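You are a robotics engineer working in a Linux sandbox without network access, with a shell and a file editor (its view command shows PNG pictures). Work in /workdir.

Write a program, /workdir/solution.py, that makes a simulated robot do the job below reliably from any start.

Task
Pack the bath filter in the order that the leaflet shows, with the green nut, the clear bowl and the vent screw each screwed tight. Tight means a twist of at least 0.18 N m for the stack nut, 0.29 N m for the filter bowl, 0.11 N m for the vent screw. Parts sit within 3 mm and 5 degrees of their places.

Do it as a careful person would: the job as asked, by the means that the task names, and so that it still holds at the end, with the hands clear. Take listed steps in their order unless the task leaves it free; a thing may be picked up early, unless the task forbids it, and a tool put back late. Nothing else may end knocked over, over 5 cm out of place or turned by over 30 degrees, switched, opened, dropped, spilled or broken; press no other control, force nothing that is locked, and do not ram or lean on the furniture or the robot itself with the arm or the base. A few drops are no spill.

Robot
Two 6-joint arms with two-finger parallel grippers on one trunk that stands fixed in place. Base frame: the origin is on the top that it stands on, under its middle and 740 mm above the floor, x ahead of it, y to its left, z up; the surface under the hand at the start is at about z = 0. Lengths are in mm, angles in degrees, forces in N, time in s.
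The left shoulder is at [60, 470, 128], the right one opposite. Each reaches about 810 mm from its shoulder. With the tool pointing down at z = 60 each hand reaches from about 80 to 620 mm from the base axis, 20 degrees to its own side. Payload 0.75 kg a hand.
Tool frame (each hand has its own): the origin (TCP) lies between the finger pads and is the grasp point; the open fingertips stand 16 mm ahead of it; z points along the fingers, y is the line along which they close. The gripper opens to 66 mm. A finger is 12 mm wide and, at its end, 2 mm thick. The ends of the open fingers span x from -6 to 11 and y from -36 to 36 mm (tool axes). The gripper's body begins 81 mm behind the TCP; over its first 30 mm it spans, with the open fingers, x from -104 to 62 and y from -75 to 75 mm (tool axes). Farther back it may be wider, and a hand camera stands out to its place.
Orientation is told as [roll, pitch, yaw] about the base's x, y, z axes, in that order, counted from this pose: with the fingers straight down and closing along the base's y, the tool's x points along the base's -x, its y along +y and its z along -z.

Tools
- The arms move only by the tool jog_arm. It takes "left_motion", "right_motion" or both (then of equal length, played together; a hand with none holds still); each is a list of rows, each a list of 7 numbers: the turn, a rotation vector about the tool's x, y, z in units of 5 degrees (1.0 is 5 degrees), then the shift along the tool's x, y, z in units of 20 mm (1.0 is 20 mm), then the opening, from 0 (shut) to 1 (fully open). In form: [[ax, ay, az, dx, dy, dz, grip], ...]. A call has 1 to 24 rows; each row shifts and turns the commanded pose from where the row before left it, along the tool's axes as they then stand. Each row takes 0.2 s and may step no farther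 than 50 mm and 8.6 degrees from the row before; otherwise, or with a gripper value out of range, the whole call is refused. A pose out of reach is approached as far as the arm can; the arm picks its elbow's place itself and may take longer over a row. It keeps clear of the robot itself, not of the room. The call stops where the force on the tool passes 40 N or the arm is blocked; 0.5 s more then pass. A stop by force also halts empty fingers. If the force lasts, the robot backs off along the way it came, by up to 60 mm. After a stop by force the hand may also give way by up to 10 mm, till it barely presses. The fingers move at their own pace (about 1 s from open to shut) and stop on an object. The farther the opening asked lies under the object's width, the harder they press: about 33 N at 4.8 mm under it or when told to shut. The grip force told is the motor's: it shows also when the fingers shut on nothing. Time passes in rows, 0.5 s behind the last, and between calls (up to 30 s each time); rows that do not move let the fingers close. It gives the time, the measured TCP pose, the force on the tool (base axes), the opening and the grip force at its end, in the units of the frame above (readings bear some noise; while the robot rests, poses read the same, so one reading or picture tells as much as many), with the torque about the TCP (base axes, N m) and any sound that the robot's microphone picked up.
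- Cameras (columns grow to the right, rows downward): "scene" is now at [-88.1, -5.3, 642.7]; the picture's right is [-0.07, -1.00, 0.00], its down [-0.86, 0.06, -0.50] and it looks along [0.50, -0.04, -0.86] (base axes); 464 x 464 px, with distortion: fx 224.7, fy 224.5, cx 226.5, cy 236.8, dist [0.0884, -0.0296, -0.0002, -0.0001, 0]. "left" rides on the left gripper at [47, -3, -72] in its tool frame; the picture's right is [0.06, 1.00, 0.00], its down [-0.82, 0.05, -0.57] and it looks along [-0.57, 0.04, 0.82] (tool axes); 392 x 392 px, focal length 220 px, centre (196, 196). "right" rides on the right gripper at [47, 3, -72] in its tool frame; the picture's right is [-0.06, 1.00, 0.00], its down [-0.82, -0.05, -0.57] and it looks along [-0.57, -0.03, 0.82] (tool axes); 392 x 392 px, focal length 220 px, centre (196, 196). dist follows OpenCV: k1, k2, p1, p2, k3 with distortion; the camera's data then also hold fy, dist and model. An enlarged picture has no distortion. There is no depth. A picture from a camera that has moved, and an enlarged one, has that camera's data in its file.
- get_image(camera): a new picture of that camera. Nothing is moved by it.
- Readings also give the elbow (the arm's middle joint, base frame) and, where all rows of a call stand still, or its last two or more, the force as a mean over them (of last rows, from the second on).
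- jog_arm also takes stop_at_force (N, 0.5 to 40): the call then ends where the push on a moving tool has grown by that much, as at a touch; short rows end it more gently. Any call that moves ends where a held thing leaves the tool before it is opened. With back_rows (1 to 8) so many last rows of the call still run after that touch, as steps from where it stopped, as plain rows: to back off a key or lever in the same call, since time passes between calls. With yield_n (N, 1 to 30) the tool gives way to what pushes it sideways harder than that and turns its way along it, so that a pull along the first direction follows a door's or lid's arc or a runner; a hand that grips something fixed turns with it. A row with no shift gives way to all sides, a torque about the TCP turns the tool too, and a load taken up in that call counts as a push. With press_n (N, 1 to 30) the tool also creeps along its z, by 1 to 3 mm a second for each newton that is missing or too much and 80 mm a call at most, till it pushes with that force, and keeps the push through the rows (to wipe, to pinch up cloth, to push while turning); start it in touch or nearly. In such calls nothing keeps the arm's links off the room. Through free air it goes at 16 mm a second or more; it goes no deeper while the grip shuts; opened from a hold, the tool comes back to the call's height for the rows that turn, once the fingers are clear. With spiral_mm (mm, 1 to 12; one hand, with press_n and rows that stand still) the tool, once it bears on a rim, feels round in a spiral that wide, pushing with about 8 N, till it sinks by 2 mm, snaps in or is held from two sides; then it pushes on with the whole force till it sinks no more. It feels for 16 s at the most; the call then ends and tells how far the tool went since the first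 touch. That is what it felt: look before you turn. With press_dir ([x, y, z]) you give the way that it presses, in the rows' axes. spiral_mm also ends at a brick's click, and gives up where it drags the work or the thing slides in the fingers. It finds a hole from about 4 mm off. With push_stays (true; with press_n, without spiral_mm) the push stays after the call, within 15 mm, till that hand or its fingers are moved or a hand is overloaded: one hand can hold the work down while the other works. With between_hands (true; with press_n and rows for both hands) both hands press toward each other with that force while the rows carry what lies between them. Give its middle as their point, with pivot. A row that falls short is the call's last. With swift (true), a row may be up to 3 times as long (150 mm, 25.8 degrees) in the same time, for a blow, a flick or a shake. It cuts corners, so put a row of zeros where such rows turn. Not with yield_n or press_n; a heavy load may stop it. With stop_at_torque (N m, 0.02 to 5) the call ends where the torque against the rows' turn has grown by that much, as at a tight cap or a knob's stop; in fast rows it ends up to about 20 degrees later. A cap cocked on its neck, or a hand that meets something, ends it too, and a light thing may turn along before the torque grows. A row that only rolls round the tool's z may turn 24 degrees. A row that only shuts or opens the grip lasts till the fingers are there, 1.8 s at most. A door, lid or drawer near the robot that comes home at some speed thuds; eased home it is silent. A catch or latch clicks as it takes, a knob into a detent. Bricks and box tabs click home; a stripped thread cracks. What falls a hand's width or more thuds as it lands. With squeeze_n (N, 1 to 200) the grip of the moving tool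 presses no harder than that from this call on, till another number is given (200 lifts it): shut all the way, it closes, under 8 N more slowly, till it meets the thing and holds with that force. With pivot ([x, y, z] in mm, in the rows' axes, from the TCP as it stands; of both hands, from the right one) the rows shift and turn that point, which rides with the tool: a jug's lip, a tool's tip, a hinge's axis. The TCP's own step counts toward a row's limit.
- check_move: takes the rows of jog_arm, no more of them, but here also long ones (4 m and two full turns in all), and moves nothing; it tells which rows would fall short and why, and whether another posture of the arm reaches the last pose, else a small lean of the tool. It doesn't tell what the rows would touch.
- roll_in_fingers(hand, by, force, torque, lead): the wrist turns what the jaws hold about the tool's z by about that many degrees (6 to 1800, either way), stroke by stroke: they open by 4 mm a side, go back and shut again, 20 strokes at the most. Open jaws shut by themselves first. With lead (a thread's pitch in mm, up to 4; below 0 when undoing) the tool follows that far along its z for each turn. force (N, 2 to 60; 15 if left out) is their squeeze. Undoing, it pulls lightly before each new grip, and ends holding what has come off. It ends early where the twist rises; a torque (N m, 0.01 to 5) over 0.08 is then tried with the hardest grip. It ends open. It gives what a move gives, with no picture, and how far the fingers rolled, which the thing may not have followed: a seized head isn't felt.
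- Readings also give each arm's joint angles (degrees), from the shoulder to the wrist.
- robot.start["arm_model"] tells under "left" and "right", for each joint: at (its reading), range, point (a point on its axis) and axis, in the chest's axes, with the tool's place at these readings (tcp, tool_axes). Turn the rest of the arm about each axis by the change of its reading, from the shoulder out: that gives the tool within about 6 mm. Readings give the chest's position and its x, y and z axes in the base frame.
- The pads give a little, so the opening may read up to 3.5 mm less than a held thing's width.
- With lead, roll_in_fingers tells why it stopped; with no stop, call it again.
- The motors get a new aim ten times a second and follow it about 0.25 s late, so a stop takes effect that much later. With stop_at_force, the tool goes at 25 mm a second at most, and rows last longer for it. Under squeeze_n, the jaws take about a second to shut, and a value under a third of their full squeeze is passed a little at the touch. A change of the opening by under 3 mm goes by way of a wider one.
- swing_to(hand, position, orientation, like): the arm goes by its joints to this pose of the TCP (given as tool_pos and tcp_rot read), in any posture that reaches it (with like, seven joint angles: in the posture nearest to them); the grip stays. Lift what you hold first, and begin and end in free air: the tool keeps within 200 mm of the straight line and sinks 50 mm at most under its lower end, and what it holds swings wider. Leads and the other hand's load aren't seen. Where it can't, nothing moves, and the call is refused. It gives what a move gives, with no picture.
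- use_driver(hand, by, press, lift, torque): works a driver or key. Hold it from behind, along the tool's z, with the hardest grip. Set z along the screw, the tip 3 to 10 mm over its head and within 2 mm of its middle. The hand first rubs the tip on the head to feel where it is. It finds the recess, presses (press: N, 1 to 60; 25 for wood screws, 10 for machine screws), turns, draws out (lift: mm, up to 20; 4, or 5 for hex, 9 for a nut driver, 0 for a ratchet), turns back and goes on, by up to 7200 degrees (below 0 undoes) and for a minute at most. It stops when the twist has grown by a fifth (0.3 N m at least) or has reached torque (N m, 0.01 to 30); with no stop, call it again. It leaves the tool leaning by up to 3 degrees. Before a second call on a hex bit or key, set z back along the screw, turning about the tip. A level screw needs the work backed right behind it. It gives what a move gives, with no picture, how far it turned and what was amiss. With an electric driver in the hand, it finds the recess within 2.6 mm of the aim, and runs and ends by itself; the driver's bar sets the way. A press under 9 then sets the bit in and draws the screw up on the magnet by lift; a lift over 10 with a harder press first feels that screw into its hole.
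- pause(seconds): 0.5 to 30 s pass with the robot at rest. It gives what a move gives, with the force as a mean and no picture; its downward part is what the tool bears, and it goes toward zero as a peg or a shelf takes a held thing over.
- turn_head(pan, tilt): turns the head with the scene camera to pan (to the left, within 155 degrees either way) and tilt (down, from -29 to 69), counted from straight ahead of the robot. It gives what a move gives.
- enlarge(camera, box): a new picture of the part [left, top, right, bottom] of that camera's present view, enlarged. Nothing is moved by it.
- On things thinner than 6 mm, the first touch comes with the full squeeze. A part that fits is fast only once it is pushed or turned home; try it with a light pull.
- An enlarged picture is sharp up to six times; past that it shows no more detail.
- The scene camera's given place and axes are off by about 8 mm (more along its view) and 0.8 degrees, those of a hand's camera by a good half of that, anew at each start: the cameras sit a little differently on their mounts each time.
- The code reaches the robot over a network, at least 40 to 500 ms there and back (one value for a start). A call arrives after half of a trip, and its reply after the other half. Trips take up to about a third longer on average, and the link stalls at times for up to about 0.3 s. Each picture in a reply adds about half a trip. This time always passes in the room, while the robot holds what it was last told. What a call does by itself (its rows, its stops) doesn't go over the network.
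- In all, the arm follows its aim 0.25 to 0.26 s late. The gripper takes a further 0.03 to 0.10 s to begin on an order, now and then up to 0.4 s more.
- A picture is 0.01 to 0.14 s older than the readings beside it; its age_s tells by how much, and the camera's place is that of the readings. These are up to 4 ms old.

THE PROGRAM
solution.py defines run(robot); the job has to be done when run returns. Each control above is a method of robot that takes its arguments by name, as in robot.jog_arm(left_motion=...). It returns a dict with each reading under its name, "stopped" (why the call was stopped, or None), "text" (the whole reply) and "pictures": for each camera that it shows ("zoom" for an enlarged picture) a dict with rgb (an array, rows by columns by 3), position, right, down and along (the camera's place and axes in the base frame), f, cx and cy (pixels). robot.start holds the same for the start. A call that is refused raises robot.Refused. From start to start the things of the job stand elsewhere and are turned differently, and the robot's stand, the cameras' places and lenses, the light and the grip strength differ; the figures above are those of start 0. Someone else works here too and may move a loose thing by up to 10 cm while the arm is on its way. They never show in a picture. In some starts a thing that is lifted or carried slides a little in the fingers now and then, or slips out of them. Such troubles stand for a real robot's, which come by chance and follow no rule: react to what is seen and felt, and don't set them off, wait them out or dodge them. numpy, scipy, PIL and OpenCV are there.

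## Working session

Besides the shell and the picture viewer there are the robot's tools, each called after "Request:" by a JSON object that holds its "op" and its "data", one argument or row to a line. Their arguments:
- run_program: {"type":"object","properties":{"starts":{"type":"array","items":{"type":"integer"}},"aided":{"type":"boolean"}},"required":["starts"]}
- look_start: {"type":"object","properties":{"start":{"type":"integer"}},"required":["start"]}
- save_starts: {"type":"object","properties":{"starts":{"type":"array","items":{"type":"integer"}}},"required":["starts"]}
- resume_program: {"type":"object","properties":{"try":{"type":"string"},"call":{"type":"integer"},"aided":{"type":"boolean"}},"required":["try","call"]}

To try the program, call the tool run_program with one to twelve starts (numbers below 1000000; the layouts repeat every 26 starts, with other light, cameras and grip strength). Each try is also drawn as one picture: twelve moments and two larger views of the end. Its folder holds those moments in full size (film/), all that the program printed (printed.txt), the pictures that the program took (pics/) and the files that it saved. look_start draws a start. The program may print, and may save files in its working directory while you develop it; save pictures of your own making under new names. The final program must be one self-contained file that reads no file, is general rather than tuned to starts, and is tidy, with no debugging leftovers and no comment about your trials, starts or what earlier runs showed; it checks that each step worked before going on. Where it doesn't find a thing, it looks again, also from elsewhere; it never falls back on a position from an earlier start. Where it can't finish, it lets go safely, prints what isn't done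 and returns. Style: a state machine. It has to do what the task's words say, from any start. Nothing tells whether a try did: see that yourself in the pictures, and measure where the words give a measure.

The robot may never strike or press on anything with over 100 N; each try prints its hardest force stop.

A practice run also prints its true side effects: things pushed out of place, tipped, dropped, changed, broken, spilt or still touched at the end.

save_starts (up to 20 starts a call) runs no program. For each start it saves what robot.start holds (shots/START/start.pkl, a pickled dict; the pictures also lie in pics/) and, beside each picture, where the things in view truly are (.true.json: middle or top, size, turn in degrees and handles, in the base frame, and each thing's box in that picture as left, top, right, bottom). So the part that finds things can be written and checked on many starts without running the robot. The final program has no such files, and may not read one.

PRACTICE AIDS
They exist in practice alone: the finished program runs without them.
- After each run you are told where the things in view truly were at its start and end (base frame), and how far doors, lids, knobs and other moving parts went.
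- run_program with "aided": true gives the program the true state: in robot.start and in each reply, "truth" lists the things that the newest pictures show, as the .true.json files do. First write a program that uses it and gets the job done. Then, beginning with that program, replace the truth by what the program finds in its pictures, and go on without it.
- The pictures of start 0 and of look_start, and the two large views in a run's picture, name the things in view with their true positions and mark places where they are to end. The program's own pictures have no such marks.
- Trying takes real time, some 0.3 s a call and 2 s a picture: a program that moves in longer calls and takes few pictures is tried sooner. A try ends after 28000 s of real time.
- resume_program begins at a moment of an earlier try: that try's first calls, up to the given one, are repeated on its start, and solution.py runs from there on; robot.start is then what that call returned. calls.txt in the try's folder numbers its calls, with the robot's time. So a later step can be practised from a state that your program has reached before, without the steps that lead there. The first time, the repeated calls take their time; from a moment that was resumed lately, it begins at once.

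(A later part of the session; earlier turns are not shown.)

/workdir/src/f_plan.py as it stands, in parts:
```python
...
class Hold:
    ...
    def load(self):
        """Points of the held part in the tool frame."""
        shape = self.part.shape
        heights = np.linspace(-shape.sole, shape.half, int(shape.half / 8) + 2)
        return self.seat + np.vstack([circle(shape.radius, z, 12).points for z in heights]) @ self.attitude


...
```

Request:
{"op": "run_program", "data": {
  "starts": [5200,5201,5208,5215,5216,5217,5218,5219,5220,5221,5222,5223]
}}

```text
start 5200: the program ran to its end; ended at 1577 s after 767 calls; force stops 0; side effects: none; picture: runs/057_start5200/film.png
truly, at the start (base frame, mm): seal ring middle [475.0, 100.0, 14.0], turned -90.0 degrees; grid disc middle [361.0, 166.0, 4.0], turned -105.0 degrees; felt pad middle [330.0, -359.0, 4.0], turned 174.0 degrees; grid disc middle [315.0, 66.0, 4.0], turned -96.0 degrees; carbon pad middle [195.0, -247.0, 4.0], turned 160.0 degrees; grid disc middle [187.0, -43.0, 4.0], turned -109.0 degrees; felt pad middle [409.0, 93.0, 4.0], turned -14.0 degrees; grid disc middle [438.0, 181.0, 4.0], turned -64.0 degrees; carbon pad middle [419.0, -140.0, 4.0], turned -101.0 degrees; grid disc middle [239.0, 189.0, 4.0], turned 37.0 degrees; felt pad middle [210.0, -327.0, 4.0], turned 160.0 degrees; press disc middle [316.0, -238.0, 4.0], turned -115.0 degrees; stack nut middle [461.0, -17.0, 7.0], turned -99.0 degrees; filter bowl middle [455.0, -234.0, 65.0], turned -99.0 degrees; vent screw middle [254.0, 69.0, 11.0], turned -8.0 degrees; trial strip middle [299.0, 292.0, 14.0], turned -93.0 degrees
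truly, at the end (base frame, mm): seal ring middle [365.0, -50.0, 32.0], turned -69.0 degrees; grid disc middle [365.0, -50.0, 64.0], turned -126.0 degrees; felt pad middle [365.0, -49.0, 88.0], turned -164.0 degrees; grid disc middle [365.0, -50.0, 96.0], turned -108.0 degrees; carbon pad middle [365.0, -50.0, 72.0], turned 144.0 degrees; grid disc middle [365.0, -50.0, 48.0], turned -84.0 degrees; felt pad middle [365.0, -50.0, 56.0], turned -14.0 degrees; grid disc middle [366.0, -50.0, 80.0], turned -84.0 degrees; carbon pad middle [365.0, -50.0, 104.0], turned -59.0 degrees; grid disc middle [365.0, -50.0, 112.0], turned 24.0 degrees; felt pad middle [365.0, -49.0, 120.0], turned 121.0 degrees; press disc middle [365.0, -50.0, 128.0], turned -104.0 degrees; stack nut middle [365.0, -50.0, 139.0], turned 33.0 degrees; filter bowl middle [365.0, -50.0, 99.0], turned -124.0 degrees; vent screw middle [365.0, -50.0, 168.0], turned -126.0 degrees; trial rack middle [355.0, 530.0, 70.0], turned -90.0 degrees
The filter is packed, and its nut, bowl and vent screw are tight.

start 5201: the program ran to its end; ended at 1683 s after 811 calls; force stops 0; side effects: none; picture: runs/057_start5201/film.png
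truly, at the start (base frame, mm): seal ring middle [425.0, 0.0, 14.0], turned -90.0 degrees; grid disc middle [494.0, 132.0, 4.0], turned 112.0 degrees; felt pad middle [132.0, -92.0, 4.0], turned 54.0 degrees; grid disc middle [285.0, 20.0, 4.0], turned 83.0 degrees; carbon pad middle [267.0, -48.0, 4.0], turned 95.0 degrees; grid disc middle [364.0, 89.0, 4.0], turned 127.0 degrees; felt pad middle [44.0, -340.0, 4.0], turned 151.0 degrees; grid disc middle [197.0, 88.0, 4.0], turned -84.0 degrees; carbon pad middle [426.0, -99.0, 4.0], turned 149.0 degrees; grid disc middle [389.0, -270.0, 4.0], turned 36.0 degrees; felt pad middle [211.0, -401.0, 4.0], turned 52.0 degrees; press disc middle [277.0, -294.0, 4.0], turned 27.0 degrees; stack nut middle [229.0, -127.0, 7.0], turned -9.0 degrees; filter bowl middle [310.0, -415.0, 65.0], turned 109.0 degrees; vent screw middle [391.0, -346.0, 11.0], turned 66.0 degrees; trial rack middle [305.0, 430.0, 70.0], turned -90.0 degrees
truly, at the end (base frame, mm): seal ring middle [315.0, -150.0, 32.0], turned -113.0 degrees; grid disc middle [315.0, -150.0, 112.0], turned 116.0 degrees; felt pad middle [315.0, -150.0, 56.0], turned 27.0 degrees; grid disc middle [315.0, -150.0, 48.0], turned 71.0 degrees; carbon pad middle [315.0, -150.0, 72.0], turned 80.0 degrees; grid disc middle [315.0, -150.0, 96.0], turned 118.0 degrees; felt pad middle [315.0, -151.0, 120.0], turned -65.0 degrees; grid disc middle [315.0, -150.0, 80.0], turned -107.0 degrees; carbon pad middle [315.0, -150.0, 104.0], turned 155.0 degrees; grid disc middle [315.0, -150.0, 64.0], turned 73.0 degrees; felt pad middle [315.0, -150.0, 88.0], turned -170.0 degrees; press disc middle [315.0, -151.0, 127.0], turned 50.0 degrees; stack nut middle [315.0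, -150.0, 138.0], turned 128.0 degrees; filter bowl middle [315.0, -150.0, 99.0], turned 126.0 degrees; vent screw middle [315.0, -150.0, 168.0], turned 26.0 degrees; trial rack middle [305.0, 430.0, 70.0], turned -90.0 degrees
The filter is packed, and its nut, bowl and vent screw are tight.

start 5208: the program ran to its end; ended at 1604 s after 827 calls; force stops 1, the hardest at 40 N; side effects: none; picture: runs/057_start5208/film.png
truly, at the start (base frame, mm): seal ring middle [475.0, 150.0, 14.0], turned -90.0 degrees; grid disc middle [160.0, 76.0, 4.0], turned 139.0 degrees; felt pad middle [456.0, -210.0, 4.0], turned 57.0 degrees; grid disc middle [275.0, 75.0, 4.0], turned -5.0 degrees; carbon pad middle [190.0, -277.0, 4.0], turned 83.0 degrees; grid disc middle [479.0, 20.0, 4.0], turned -12.0 degrees; felt pad middle [384.0, -104.0, 4.0], turned 6.0 degrees; grid disc middle [359.0, 126.0, 4.0], turned -6.0 degrees; carbon pad middle [480.0, -110.0, 4.0], turned 40.0 degrees; grid disc middle [350.0, -180.0, 4.0], turned 134.0 degrees; felt pad middle [154.0, -126.0, 4.0], turned -26.0 degrees; press disc middle [489.0, -331.0, 4.0], turned 125.0 degrees; stack nut middle [361.0, 208.0, 7.0], turned -73.0 degrees; filter bowl middle [291.0, -35.0, 65.0], turned 171.0 degrees; vent screw middle [311.0, -107.0, 11.0], turned -27.0 degrees; trial strip middle [299.0, 342.0, 14.0], turned -93.0 degrees
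truly, at the end (base frame, mm): seal ring middle [365.0, 0.0, 32.0], turned -102.0 degrees; grid disc middle [365.0, 0.0, 80.0], turned 128.0 degrees; felt pad middle [365.0, 0.0, 120.0], turned 79.0 degrees; grid disc middle [365.0, -1.0, 48.0], turned -20.0 degrees; carbon pad middle [365.0, 0.0, 72.0], turned 74.0 degrees; grid disc middle [365.0, 0.0, 96.0], turned -82.0 degrees; felt pad middle [365.0, 0.0, 88.0], turned -42.0 degrees; grid disc middle [365.0, -1.0, 64.0], turned -44.0 degrees; carbon pad middle [365.0, 0.0, 104.0], turned 52.0 degrees; grid disc middle [365.0, 0.0, 112.0], turned 146.0 degrees; felt pad middle [365.0, -1.0, 56.0], turned -31.0 degrees; press disc middle [365.0, 0.0, 128.0], turned 169.0 degrees; stack nut middle [365.0, 0.0, 139.0], turned -106.0 degrees; filter bowl middle [365.0, 0.0, 99.0], turned 159.0 degrees; vent screw middle [365.0, 0.0, 168.0], turned -67.0 degrees; rectifier middle [285.0, -635.0, 59.0], turned -90.0 degrees
The filter is packed, and its nut, bowl and vent screw are tight.

start 5215: the program ran to its end; ended at 1716 s after 815 calls; force stops 0; side effects: none; picture: runs/057_start5215/film.png
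truly, at the start (base frame, mm): seal ring middle [475.0, 100.0, 14.0], turned -90.0 degrees; grid disc middle [210.0, 109.0, 4.0], turned -176.0 degrees; felt pad middle [292.0, 77.0, 4.0], turned 126.0 degrees; grid disc middle [395.0, 94.0, 4.0], turned 80.0 degrees; carbon pad middle [222.0, -19.0, 4.0], turned -21.0 degrees; grid disc middle [403.0, -186.0, 4.0], turned -133.0 degrees; felt pad middle [112.0, -61.0, 4.0], turned -37.0 degrees; grid disc middle [512.0, 241.0, 4.0], turned 114.0 degrees; carbon pad middle [344.0, -260.0, 4.0], turned -103.0 degrees; grid disc middle [363.0, 193.0, 4.0], turned -25.0 degrees; felt pad middle [125.0, -183.0, 4.0], turned 1.0 degrees; press disc middle [233.0, -311.0, 4.0], turned 70.0 degrees; stack nut middle [260.0, -212.0, 7.0], turned -22.0 degrees; filter bowl middle [428.0, -264.0, 65.0], turned -88.0 degrees; vent screw middle [464.0, 1.0, 11.0], turned -1.0 degrees; trial strip middle [265.0, 292.0, 14.0], turned -93.0 degrees
truly, at the end (base frame, mm): seal ring middle [364.0, -50.0, 32.0], turned -69.0 degrees; grid disc middle [365.0, -50.0, 64.0], turned 166.0 degrees; felt pad middle [365.0, -50.0, 56.0], turned 114.0 degrees; grid disc middle [365.0, -51.0, 48.0], turned 77.0 degrees; carbon pad middle [365.0, -50.0, 72.0], turned -36.0 degrees; grid disc middle [365.0, -50.0, 96.0], turned -78.0 degrees; felt pad middle [365.0, -50.0, 88.0], turned -62.0 degrees; grid disc middle [365.0, -50.0, 112.0], turned 121.0 degrees; carbon pad middle [365.0, -50.0, 104.0], turned -104.0 degrees; grid disc middle [365.0, -50.0, 80.0], turned -48.0 degrees; felt pad middle [365.0, -51.0, 120.0], turned -18.0 degrees; press disc middle [365.0, -50.0, 128.0], turned 52.0 degrees; stack nut middle [365.0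, -50.0, 139.0], turned 142.0 degrees; filter bowl middle [365.0, -50.0, 99.0], turned -84.0 degrees; vent screw middle [365.0, -50.0, 168.0], turned -75.0 degrees; trial rack middle [355.0, 530.0, 70.0], turned -90.0 degrees
The filter is packed, and its nut, bowl and vent screw are tight.

start 5216: the program ran to its end; ended at 1348 s after 735 calls; force stops 0; side effects: none; picture: runs/057_start5216/film.png
truly, at the start (base frame, mm): seal ring middle [425.0, 0.0, 14.0], turned -90.0 degrees; grid disc middle [161.0, 68.0, 4.0], turned -100.0 degrees; felt pad middle [408.0, -116.0, 4.0], turned 147.0 degrees; grid disc middle [410.0, -197.0, 4.0], turned 97.0 degrees; carbon pad middle [419.0, -488.0, 4.0], turned -8.0 degrees; grid disc middle [190.0, -24.0, 4.0], turned -69.0 degrees; felt pad middle [406.0, -402.0, 4.0], turned 70.0 degrees; grid disc middle [256.0, -250.0, 4.0], turned 113.0 degrees; carbon pad middle [74.0, -258.0, 4.0], turned -173.0 degrees; grid disc middle [298.0, 19.0, 4.0], turned 36.0 degrees; felt pad middle [183.0, -117.0, 4.0], turned -153.0 degrees; press disc middle [279.0, -334.0, 4.0], turned 23.0 degrees; stack nut middle [241.0, -472.0, 7.0], turned -59.0 degrees; filter bowl middle [400.0, -288.0, 65.0], turned 94.0 degrees; vent screw middle [322.0, -232.0, 11.0], turned 114.0 degrees; trial rack middle [305.0, 430.0, 70.0], turned -90.0 degrees
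truly, at the end (base frame, mm): seal ring middle [314.0, -150.0, 32.0], turned -120.0 degrees; grid disc middle [315.0, -150.0, 80.0], turned -127.0 degrees; felt pad middle [315.0, -150.0, 120.0], turned -48.0 degrees; grid disc middle [315.0, -150.0, 112.0], turned -1.0 degrees; carbon pad middle [315.0, -150.0, 72.0], turned 46.0 degrees; grid disc middle [315.0, -150.0, 48.0], turned -92.0 degrees; felt pad middle [315.0, -150.0, 88.0], turned 111.0 degrees; grid disc middle [316.0, -150.0, 96.0], turned 107.0 degrees; carbon pad middle [316.0, -150.0, 104.0], turned 103.0 degrees; grid disc middle [316.0, -150.0, 64.0], turned 25.0 degrees; felt pad middle [315.0, -150.0, 56.0], turned -171.0 degrees; press disc middle [315.0, -150.0, 128.0], turned 32.0 degrees; stack nut middle [315.0, -150.0, 139.0], turned 158.0 degrees; filter bowl middle [315.0, -150.0, 99.0], turned 109.0 degrees; vent screw middle [315.0, -150.0, 168.0], turned -48.0 degrees; trial rack middle [305.0, 430.0, 70.0], turned -90.0 degrees
The filter is packed, and its nut, bowl and vent screw are tight.

start 5217: the program ran to its end; ended at 1483 s after 917 calls; force stops 0; side effects: none; picture: runs/057_start5217/film.png
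truly, at the start (base frame, mm): seal ring middle [475.0, 100.0, 14.0], turned -90.0 degrees; grid disc middle [308.0, 60.0, 4.0], turned 58.0 degrees; felt pad middle [116.0, -197.0, 4.0], turned 31.0 degrees; grid disc middle [549.0, 213.0, 4.0], turned -136.0 degrees; carbon pad middle [132.0, -277.0, 4.0], turned -165.0 degrees; grid disc middle [169.0, 162.0, 4.0], turned 161.0 degrees; felt pad middle [285.0, -178.0, 4.0], turned -149.0 degrees; grid disc middle [382.0, 151.0, 4.0], turned 155.0 degrees; carbon pad middle [426.0, -358.0, 4.0], turned -98.0 degrees; grid disc middle [380.0, 62.0, 4.0], turned 84.0 degrees; felt pad middle [118.0, -47.0, 4.0], turned 141.0 degrees; press disc middle [467.0, -133.0, 4.0], turned -82.0 degrees; stack nut middle [182.0, -104.0, 7.0], turned -26.0 degrees; filter bowl middle [475.0, 18.0, 65.0], turned 174.0 degrees; vent screw middle [375.0, 91.0, 10.0], turned -86.0 degrees; trial strip middle [299.0, 292.0, 14.0], turned -93.0 degrees
truly, at the end (base frame, mm): seal ring middle [364.0, -50.0, 32.0], turned -69.0 degrees; grid disc middle [365.0, -50.0, 48.0], turned 46.0 degrees; felt pad middle [365.0, -51.0, 88.0], turned 57.0 degrees; grid disc middle [365.0, -51.0, 112.0], turned 140.0 degrees; carbon pad middle [365.0, -50.0, 104.0], turned 121.0 degrees; grid disc middle [366.0, -50.0, 64.0], turned 132.0 degrees; felt pad middle [365.0, -50.0, 120.0], turned -172.0 degrees; grid disc middle [365.0, -50.0, 80.0], turned 144.0 degrees; carbon pad middle [365.0, -50.0, 72.0], turned -59.0 degrees; grid disc middle [365.0, -50.0, 96.0], turned 90.0 degrees; felt pad middle [365.0, -50.0, 56.0], turned 114.0 degrees; press disc middle [365.0, -50.0, 128.0], turned -60.0 degrees; stack nut middle [365.0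, -50.0, 139.0], turned 147.0 degrees; filter bowl middle [365.0, -50.0, 99.0], turned 117.0 degrees; vent screw middle [365.0, -50.0, 168.0], turned 7.0 degrees; trial rack middle [355.0, 530.0, 70.0], turned -90.0 degrees
The filter is packed, and its nut, bowl and vent screw are tight.

start 5218: the program ran to its end; ended at 1640 s after 781 calls; force stops 0; side effects: none; picture: runs/057_start5218/film.png
truly, at the start (base frame, mm): seal ring middle [475.0, 100.0, 14.0], turned -90.0 degrees; grid disc middle [157.0, -34.0, 4.0], turned 151.0 degrees; felt pad middle [422.0, -371.0, 4.0], turned 105.0 degrees; grid disc middle [200.0, 81.0, 4.0], turned 70.0 degrees; carbon pad middle [382.0, -253.0, 4.0], turned -32.0 degrees; grid disc middle [364.0, 123.0, 4.0], turned 19.0 degrees; felt pad middle [466.0, -97.0, 4.0], turned 51.0 degrees; grid disc middle [254.0, -159.0, 4.0], turned -107.0 degrees; carbon pad middle [254.0, -231.0, 4.0], turned -21.0 degrees; grid disc middle [159.0, -136.0, 4.0], turned 148.0 degrees; felt pad middle [291.0, -368.0, 4.0], turned 97.0 degrees; press disc middle [455.0, -233.0, 4.0], turned -161.0 degrees; stack nut middle [446.0, 14.0, 7.0], turned -170.0 degrees; filter bowl middle [288.0, -38.0, 65.0], turned -59.0 degrees; vent screw middle [372.0, -175.0, 11.0], turned 151.0 degrees; trial strip middle [299.0, 292.0, 14.0], turned -93.0 degrees
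truly, at the end (base frame, mm): seal ring middle [364.0, -50.0, 32.0], turned -69.0 degrees; grid disc middle [365.0, -50.0, 48.0], turned 126.0 degrees; felt pad middle [365.0, -50.0, 88.0], turned 119.0 degrees; grid disc middle [365.0, -51.0, 64.0], turned 22.0 degrees; carbon pad middle [365.0, -50.0, 72.0], turned -13.0 degrees; grid disc middle [365.0, -50.0, 96.0], turned 10.0 degrees; felt pad middle [365.0, -51.0, 120.0], turned 13.0 degrees; grid disc middle [365.0, -50.0, 80.0], turned -84.0 degrees; carbon pad middle [365.0, -50.0, 104.0], turned -63.0 degrees; grid disc middle [365.0, -51.0, 112.0], turned 170.0 degrees; felt pad middle [365.0, -51.0, 56.0], turned 125.0 degrees; press disc middle [365.0, -50.0, 128.0], turned -149.0 degrees; stack nut middle [365.0, -50.0, 138.0], turned -65.0 degrees; filter bowl middle [365.0, -50.0, 99.0], turned -74.0 degrees; vent screw middle [365.0, -50.0, 168.0], turned 61.0 degrees; trial rack middle [355.0, 530.0, 70.0], turned -90.0 degrees
The filter is packed, and its nut, bowl and vent screw are tight.

start 5219: the program ran to its end; ended at 1351 s after 781 calls; force stops 0; side effects: none; picture: runs/057_start5219/film.png
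truly, at the start (base frame, mm): seal ring middle [475.0, 0.0, 14.0], turned -90.0 degrees; grid disc middle [182.0, -110.0, 4.0], turned -171.0 degrees; felt pad middle [346.0, -272.0, 4.0], turned -2.0 degrees; grid disc middle [458.0, -106.0, 4.0], turned 0.0 degrees; carbon pad middle [96.0, -185.0, 4.0], turned -81.0 degrees; grid disc middle [393.0, 106.0, 4.0], turned -71.0 degrees; felt pad middle [344.0, -459.0, 4.0], turned 159.0 degrees; grid disc middle [112.0, 36.0, 4.0], turned -84.0 degrees; carbon pad middle [193.0, -185.0, 4.0], turned 45.0 degrees; grid disc middle [349.0, -22.0, 4.0], turned -129.0 degrees; felt pad middle [429.0, -306.0, 4.0], turned 19.0 degrees; press disc middle [280.0, -312.0, 4.0], turned -26.0 degrees; stack nut middle [200.0, 20.0, 7.0], turned 158.0 degrees; filter bowl middle [469.0, -218.0, 65.0], turned -109.0 degrees; vent screw middle [253.0, -128.0, 11.0], turned -89.0 degrees; trial strip middle [299.0, 192.0, 14.0], turned -93.0 degrees
truly, at the end (base frame, mm): seal ring middle [364.0, -150.0, 32.0], turned -119.0 degrees; grid disc middle [365.0, -150.0, 48.0], turned 161.0 degrees; felt pad middle [365.0, -150.0, 88.0], turned 23.0 degrees; grid disc middle [364.0, -150.0, 112.0], turned -37.0 degrees; carbon pad middle [365.0, -150.0, 72.0], turned -138.0 degrees; grid disc middle [365.0, -150.0, 80.0], turned -98.0 degrees; felt pad middle [365.0, -150.0, 120.0], turned -177.0 degrees; grid disc middle [365.0, -149.0, 96.0], turned -131.0 degrees; carbon pad middle [365.0, -150.0, 104.0], turned 68.0 degrees; grid disc middle [365.0, -150.0, 64.0], turned -140.0 degrees; felt pad middle [365.0, -150.0, 56.0], turned 41.0 degrees; press disc middle [365.0, -150.0, 128.0], turned -35.0 degrees; stack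 nut middle [365.0, -150.0, 138.0], turned -68.0 degrees; filter bowl middle [365.0, -150.0, 99.0], turned -115.0 degrees; vent screw middle [365.0, -150.0, 168.0], turned 145.0 degrees; trial rack middle [355.0, 430.0, 70.0], turned -90.0 degrees
The filter is packed, and its nut, bowl and vent screw are tight.

start 5220: the program ran to its end; ended at 1371 s after 795 calls; force stops 0; side effects: none; picture: runs/057_start5220/film.png
truly, at the start (base frame, mm): seal ring middle [475.0, 50.0, 14.0], turned -90.0 degrees; grid disc middle [160.0, 22.0, 4.0], turned 86.0 degrees; felt pad middle [203.0, -107.0, 4.0], turned -179.0 degrees; grid disc middle [382.0, 136.0, 4.0], turned 166.0 degrees; carbon pad middle [292.0, -97.0, 4.0], turned 11.0 degrees; grid disc middle [325.0, -207.0, 4.0], turned -29.0 degrees; felt pad middle [167.0, -189.0, 4.0], turned 27.0 degrees; grid disc middle [260.0, 181.0, 4.0], turned -158.0 degrees; carbon pad middle [481.0, -92.0, 4.0], turned -55.0 degrees; grid disc middle [337.0, 13.0, 4.0], turned -94.0 degrees; felt pad middle [404.0, 36.0, 4.0], turned -72.0 degrees; press disc middle [276.0, -346.0, 4.0], turned 43.0 degrees; stack nut middle [307.0, 93.0, 7.0], turned -93.0 degrees; filter bowl middle [479.0, -312.0, 65.0], turned -26.0 degrees; vent screw middle [260.0, 73.0, 11.0], turned -142.0 degrees; trial strip middle [265.0, 242.0, 14.0], turned -93.0 degrees
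truly, at the end (base frame, mm): seal ring middle [365.0, -101.0, 32.0], turned -120.0 degrees; grid disc middle [365.0, -100.0, 48.0], turned 59.0 degrees; felt pad middle [365.0, -101.0, 120.0], turned 121.0 degrees; grid disc middle [365.0, -100.0, 96.0], turned 73.0 degrees; carbon pad middle [365.0, -100.0, 104.0], turned 42.0 degrees; grid disc middle [365.0, -100.0, 64.0], turned -33.0 degrees; felt pad middle [365.0, -99.0, 88.0], turned -13.0 degrees; grid disc middle [365.0, -100.0, 112.0], turned 160.0 degrees; carbon pad middle [365.0, -100.0, 72.0], turned -35.0 degrees; grid disc middle [365.0, -100.0, 80.0], turned -108.0 degrees; felt pad middle [365.0, -100.0, 56.0], turned -76.0 degrees; press disc middle [365.0, -101.0, 127.0], turned 44.0 degrees; stack nut middle [365.0, -100.0, 138.0], turned 27.0 degrees; filter bowl middle [365.0, -100.0, 99.0], turned -18.0 degrees; vent screw middle [365.0, -100.0, 168.0], turned 107.0 degrees; trial rack middle [355.0, 480.0, 70.0], turned -90.0 degrees
The filter is packed, and its nut, bowl and vent screw are tight.

start 5221: the program ran to its end; ended at 1556 s after 727 calls; force stops 0; side effects: none; picture: runs/057_start5221/film.png
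truly, at the start (base frame, mm): seal ring middle [475.0, 0.0, 14.0], turned -90.0 degrees; grid disc middle [289.0, 31.0, 4.0], turned -157.0 degrees; felt pad middle [482.0, -358.0, 4.0], turned -171.0 degrees; grid disc middle [215.0, -104.0, 4.0], turned 61.0 degrees; carbon pad middle [227.0, -419.0, 4.0], turned -55.0 degrees; grid disc middle [183.0, 14.0, 4.0], turned 42.0 degrees; felt pad middle [308.0, -267.0, 4.0], turned -120.0 degrees; grid disc middle [133.0, -198.0, 4.0], turned -177.0 degrees; carbon pad middle [327.0, -44.0, 4.0], turned -41.0 degrees; grid disc middle [237.0, -299.0, 4.0], turned 174.0 degrees; felt pad middle [442.0, -433.0, 4.0], turned -167.0 degrees; press disc middle [398.0, -309.0, 4.0], turned 94.0 degrees; stack nut middle [457.0, -99.0, 7.0], turned -147.0 degrees; filter bowl middle [472.0, -211.0, 65.0], turned 178.0 degrees; vent screw middle [489.0, -292.0, 11.0], turned 16.0 degrees; trial rack middle [355.0, 430.0, 70.0], turned -90.0 degrees
truly, at the end (base frame, mm): seal ring middle [366.0, -150.0, 32.0], turned -121.0 degrees; grid disc middle [365.0, -150.0, 64.0], turned -175.0 degrees; felt pad middle [365.0, -150.0, 88.0], turned -140.0 degrees; grid disc middle [365.0, -150.0, 48.0], turned 40.0 degrees; carbon pad middle [365.0, -150.0, 104.0], turned 69.0 degrees; grid disc middle [365.0, -150.0, 80.0], turned 16.0 degrees; felt pad middle [365.0, -150.0, 56.0], turned -112.0 degrees; grid disc middle [365.0, -150.0, 96.0], turned 146.0 degrees; carbon pad middle [365.0, -150.0, 72.0], turned -55.0 degrees; grid disc middle [365.0, -151.0, 112.0], turned 159.0 degrees; felt pad middle [365.0, -151.0, 120.0], turned -125.0 degrees; press disc middle [365.0, -151.0, 128.0], turned 114.0 degrees; stack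 nut middle [365.0, -150.0, 139.0], turned 3.0 degrees; filter bowl middle [365.0, -150.0, 99.0], turned 169.0 degrees; vent screw middle [365.0, -150.0, 168.0], turned 158.0 degrees; trial rack middle [355.0, 430.0, 70.0], turned -90.0 degrees
The filter is packed, and its nut, bowl and vent screw are tight.

start 5222: the program ran to its end; ended at 1542 s after 820 calls; force stops 0; side effects: none; picture: runs/057_start5222/film.png
truly, at the start (base frame, mm): seal ring middle [475.0, 100.0, 14.0], turned -90.0 degrees; grid disc middle [361.0, 84.0, 4.0], turned 96.0 degrees; felt pad middle [320.0, -256.0, 4.0], turned -18.0 degrees; grid disc middle [80.0, 43.0, 4.0], turned -80.0 degrees; carbon pad middle [389.0, -317.0, 4.0], turned -95.0 degrees; grid disc middle [275.0, -177.0, 4.0], turned 14.0 degrees; felt pad middle [142.0, -90.0, 4.0], turned 82.0 degrees; grid disc middle [473.0, 10.0, 4.0], turned 29.0 degrees; carbon pad middle [251.0, 18.0, 4.0], turned 111.0 degrees; grid disc middle [419.0, 186.0, 4.0], turned 59.0 degrees; felt pad middle [215.0, 113.0, 4.0], turned -166.0 degrees; press disc middle [128.0, -272.0, 4.0], turned 149.0 degrees; stack nut middle [213.0, -171.0, 7.0], turned 2.0 degrees; filter bowl middle [457.0, -149.0, 65.0], turned -50.0 degrees; vent screw middle [278.0, -85.0, 11.0], turned 57.0 degrees; trial strip middle [265.0, 292.0, 14.0], turned -93.0 degrees
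truly, at the end (base frame, mm): seal ring middle [366.0, -50.0, 32.0], turned -74.0 degrees; grid disc middle [365.0, -51.0, 64.0], turned 87.0 degrees; felt pad middle [366.0, -50.0, 120.0], turned 7.0 degrees; grid disc middle [366.0, -50.0, 112.0], turned -36.0 degrees; carbon pad middle [365.0, -51.0, 104.0], turned -58.0 degrees; grid disc middle [365.0, -51.0, 96.0], turned 2.0 degrees; felt pad middle [365.0, -51.0, 56.0], turned 59.0 degrees; grid disc middle [365.0, -50.0, 48.0], turned 31.0 degrees; carbon pad middle [365.0, -51.0, 72.0], turned 75.0 degrees; grid disc middle [365.0, -51.0, 80.0], turned 39.0 degrees; felt pad middle [365.0, -50.0, 88.0], turned 169.0 degrees; press disc middle [365.0, -50.0, 128.0], turned 77.0 degrees; stack nut middle [365.0, -50.0, 138.0], turned 153.0 degrees; filter bowl middle [365.0, -50.0, 99.0], turned -39.0 degrees; vent screw middle [365.0, -50.0, 168.0], turned -150.0 degrees; trial rack middle [355.0, 530.0, 70.0], turned -90.0 degrees
The filter is packed, and its nut, bowl and vent screw are tight.

start 5223: the program ran to its end; ended at 1419 s after 796 calls; force stops 0; side effects: none; picture: runs/057_start5223/film.png
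truly, at the start (base frame, mm): seal ring middle [475.0, 150.0, 14.0], turned -90.0 degrees; grid disc middle [172.0, 116.0, 4.0], turned -118.0 degrees; felt pad middle [270.0, 15.0, 4.0], turned -56.0 degrees; grid disc middle [244.0, 226.0, 4.0], turned -167.0 degrees; carbon pad middle [448.0, -163.0, 4.0], turned -171.0 degrees; grid disc middle [476.0, 255.0, 4.0], turned 50.0 degrees; felt pad middle [274.0, -102.0, 4.0], turned -79.0 degrees; grid disc middle [254.0, 154.0, 4.0], turned 143.0 degrees; carbon pad middle [213.0, -242.0, 4.0], turned 48.0 degrees; grid disc middle [340.0, 119.0, 4.0], turned -105.0 degrees; felt pad middle [138.0, -44.0, 4.0], turned 133.0 degrees; press disc middle [88.0, -190.0, 4.0], turned -77.0 degrees; stack nut middle [293.0, -162.0, 7.0], turned 132.0 degrees; filter bowl middle [459.0, -52.0, 65.0], turned 94.0 degrees; vent screw middle [398.0, 224.0, 11.0], turned -173.0 degrees; trial strip middle [299.0, 342.0, 14.0], turned -93.0 degrees
truly, at the end (base frame, mm): seal ring middle [364.0, 0.0, 32.0], turned -77.0 degrees; grid disc middle [365.0, 0.0, 96.0], turned 169.0 degrees; grid disc middle [365.0, 1.0, 112.0], turned 55.0 degrees; felt pad middle [365.0, 0.0, 88.0], turned -82.0 degrees; grid disc middle [365.0, 1.0, 80.0], turned 126.0 degrees; carbon pad middle [365.0, 0.0, 104.0], turned 37.0 degrees; felt pad middle [365.0, 0.0, 120.0], turned 111.0 degrees; press disc middle [365.0, 0.0, 128.0], turned -44.0 degrees; stack nut middle [365.0, 0.0, 139.0], turned -35.0 degrees; filter bowl middle [365.0, 0.0, 99.0], turned 83.0 degrees; vent screw middle [365.0, 0.0, 168.0], turned -5.0 degrees; rectifier middle [285.0, -635.0, 59.0], turned -90.0 degrees; trial rack middle [355.0, 580.0, 70.0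], turned -90.0 degrees; thumb nut middle [235.0, 430.0, 7.0], turned -90.0 degrees; rack hanger middle [235.0, 580.0, 66.0], turned -88.0 degrees; trial strip middle [265.0, 342.0, 14.0], turned -93.0 degrees
The filter is packed, and its nut, bowl and vent screw are tight.
```

```bash
cd /workdir; ls runs/057_start5208 | head; tail -22 runs/057_start5208/calls.txt | cut -c1-260; grep -niE "stop" runs/057_start5208/calls.txt | grep -vi torque | cut -c1-300 | head; ls runs/057_start5208/pics | tail -8
```

```text
calls.txt
film
film.png
pics
printed.txt
solution.py
806 1551.0 s swing_to
807 1556.8 s jog_arm
808 1562.5 s jog_arm
809 1563.4 s jog_arm
810 1564.8 s jog_arm
811 1566.0 s jog_arm
812 1571.6 s jog_arm
813 1580.1 s jog_arm
814 1583.8 s jog_arm
815 1584.8 s swing_to
816 1586.2 s jog_arm
817 1587.2 s jog_arm
818 1588.4 s jog_arm
819 1591.0 s jog_arm
820 1592.7 s jog_arm
821 1593.0 s get_image
822 1593.4 s enlarge
823 1593.8 s get_image
824 1594.2 s enlarge
825 1595.8 s jog_arm
826 1600.0 s jog_arm
827 1604.0 s jog_arm
882_right.json
882_right.png
883_zoom.json
883_zoom.png
884_left.json
884_left.png
885_zoom.json
885_zoom.png
```

```bash
cd /workdir && cat > t61.py <<'E'
import sys,glob,os,json
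import numpy as np,cv2
from PIL import Image
tiles=[]
for d in sorted(glob.glob(f'runs/{sys.argv[1]}_start*')):
    fs=sorted(glob.glob(d+'/pics/*.png'),key=lambda f:int(os.path.basename(f).split('_')[0]))
    whole=fs[-2]; P=json.load(open(whole[:-3]+'json'))
    im=np.array(Image.open(whole).convert('RGB'))[::-1,::-1]
    z=np.array(Image.open(fs[-1]).convert('RGB').resize((180,180)))[::-1,::-1]
    a=cv2.resize(im[150:392,120:272],(226,360),interpolation=cv2.INTER_CUBIC)
    t=np.zeros((360,406,3),np.uint8);t[:,:226]=a;t[:180,226:]=z
    cv2.putText(t,d[-4:],(240,220),0,.9,(255,255,0),2);tiles.append(t)
while len(tiles)%4: tiles.append(tiles[0]*0)
Image.fromarray(np.vstack([np.hstack(tiles[i:i+4]) for i in range(0,len(tiles),4)])).save('v/a.png')
E
python3 t61.py 057
```

```text
(no output)
```

View /workdir/v/a.png

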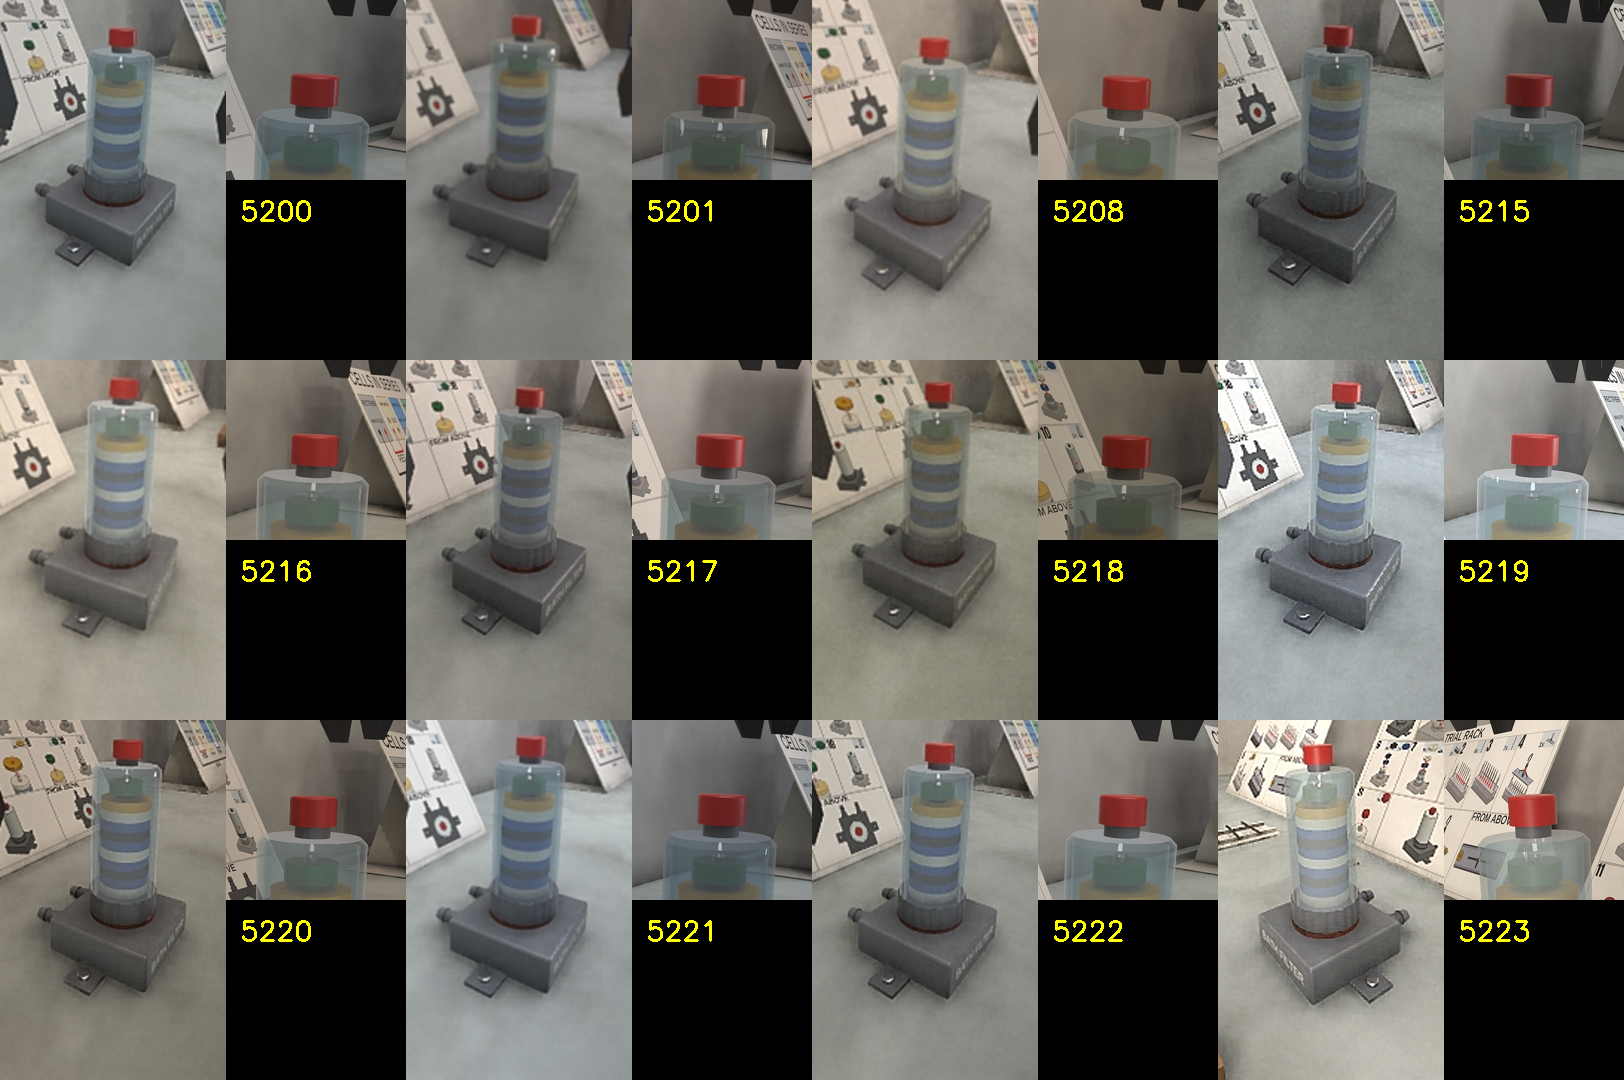

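```bash
cd /workdir && python3 - <<'E'
s=''
L=[l.split() for l in open('runs/057_start5208/calls.txt')]
m={'jog_arm':'j','swing_to':'S','get_image':'g','enlarge':'e','check_move':'c','turn_head':'h'}
for l in L:
    if len(l)<4 or l[3] not in m: continue
    if l[3]=='swing_to': s+='\n%s %s '%(l[0],l[1])
    s+=m[l[3]]
print(s)
E
```

```text
1 0.9 Sj
3 6.5 Sjhgeeeeeejgjgjgjgjgjgjgjjgjjgjgjgjgjgjgjgjjgjjgejjgej
57 129.8 Sjgjgjjjjjjgegejjjjjjjjgegejjjc
88 178.2 Sjgjgjjjjjjgegejjjjjjjjjjjjjjjgjjjc
123 232.7 Sjjgjgjjjjjgegejjjjjjjjjjjjjjgjjjc
157 287.0 Sjgjgjjjjjjjgegejjjjjjjjjjgj
185 328.3 Sjjg
189 338.0 Sjgjgjjjjjjjjj
203 358.9 Sjjjgjgjjjjjjgegejjjjjjjjjjjjjgjjjc
238 419.9 Sjgjgjjjjjgegejjjjjjjjjjjjjjgj
268 463.6 Sjjgjgjjjjjjjjjj
284 490.3 Sjjjgjgjjjjjgegejjjjjjjjjjjgj
313 539.3 Sjjgjgjjjjjjjgegejjjjjjjjjjjjgj
344 586.5 Sjjgjgjjjjjjjgegejjjjjjjjjjjjjgj
376 631.7 Sjjgjgjjjjjgegejjjjjjjjjgj
402 670.4 Sjjgjgjjjjjgegejjjjjjjgegejjjjjjjjgj
438 718.5 Sjjgjgjjjjjgegejjjjjjjjjgegejjjjjjjjjgj
477 770.3 Sjjgjgjjjjjgegejjjjjjj
499 809.9 Sjjjjjjjjj
509 837.6 Sjjjjjjjjj
519 868.4 Sjjjjjjjjj
529 895.8 Sjjjjjjjjj
539 924.7 Sjjjjjjjjjjj
551 963.7 Sjjjjjjjjjjj
563 1002.5 Sjjjjjjj
571 1031.8 Sjjjjjjjgegej
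584 1045.6 Sjjgjgjjjjjgegejjjjjjjjjgegejjjjjjjjjj
622 1100.8 Sjjjjjjjjjj
633 1130.6 Sjjjjjjjjj
643 1161.6 Sjjjjjjjjjjjj
656 1205.3 Sjjjjjjj
664 1234.0 Sjjjjjjgegej
676 1247.1 Sjjgjgjjjjjjgegejjjjjjjjjjjgegejjjjjjjjjj
717 1317.7 Sjgjgjjjjjgegejjjjj
736 1345.3 Sjjjjjjjj
745 1360.2 Sjjjjjjjjjjj
757 1391.9 Sjjjjjjjjj
767 1421.9 Sjjjjjjjjjjjj
780 1464.1 Sjjjjjjjjjjjjj
794 1508.6 Sjjjjjjjjjjj
806 1551.0 Sjjjjjjjj
815 1584.8 Sjjjjjgegejjj
```

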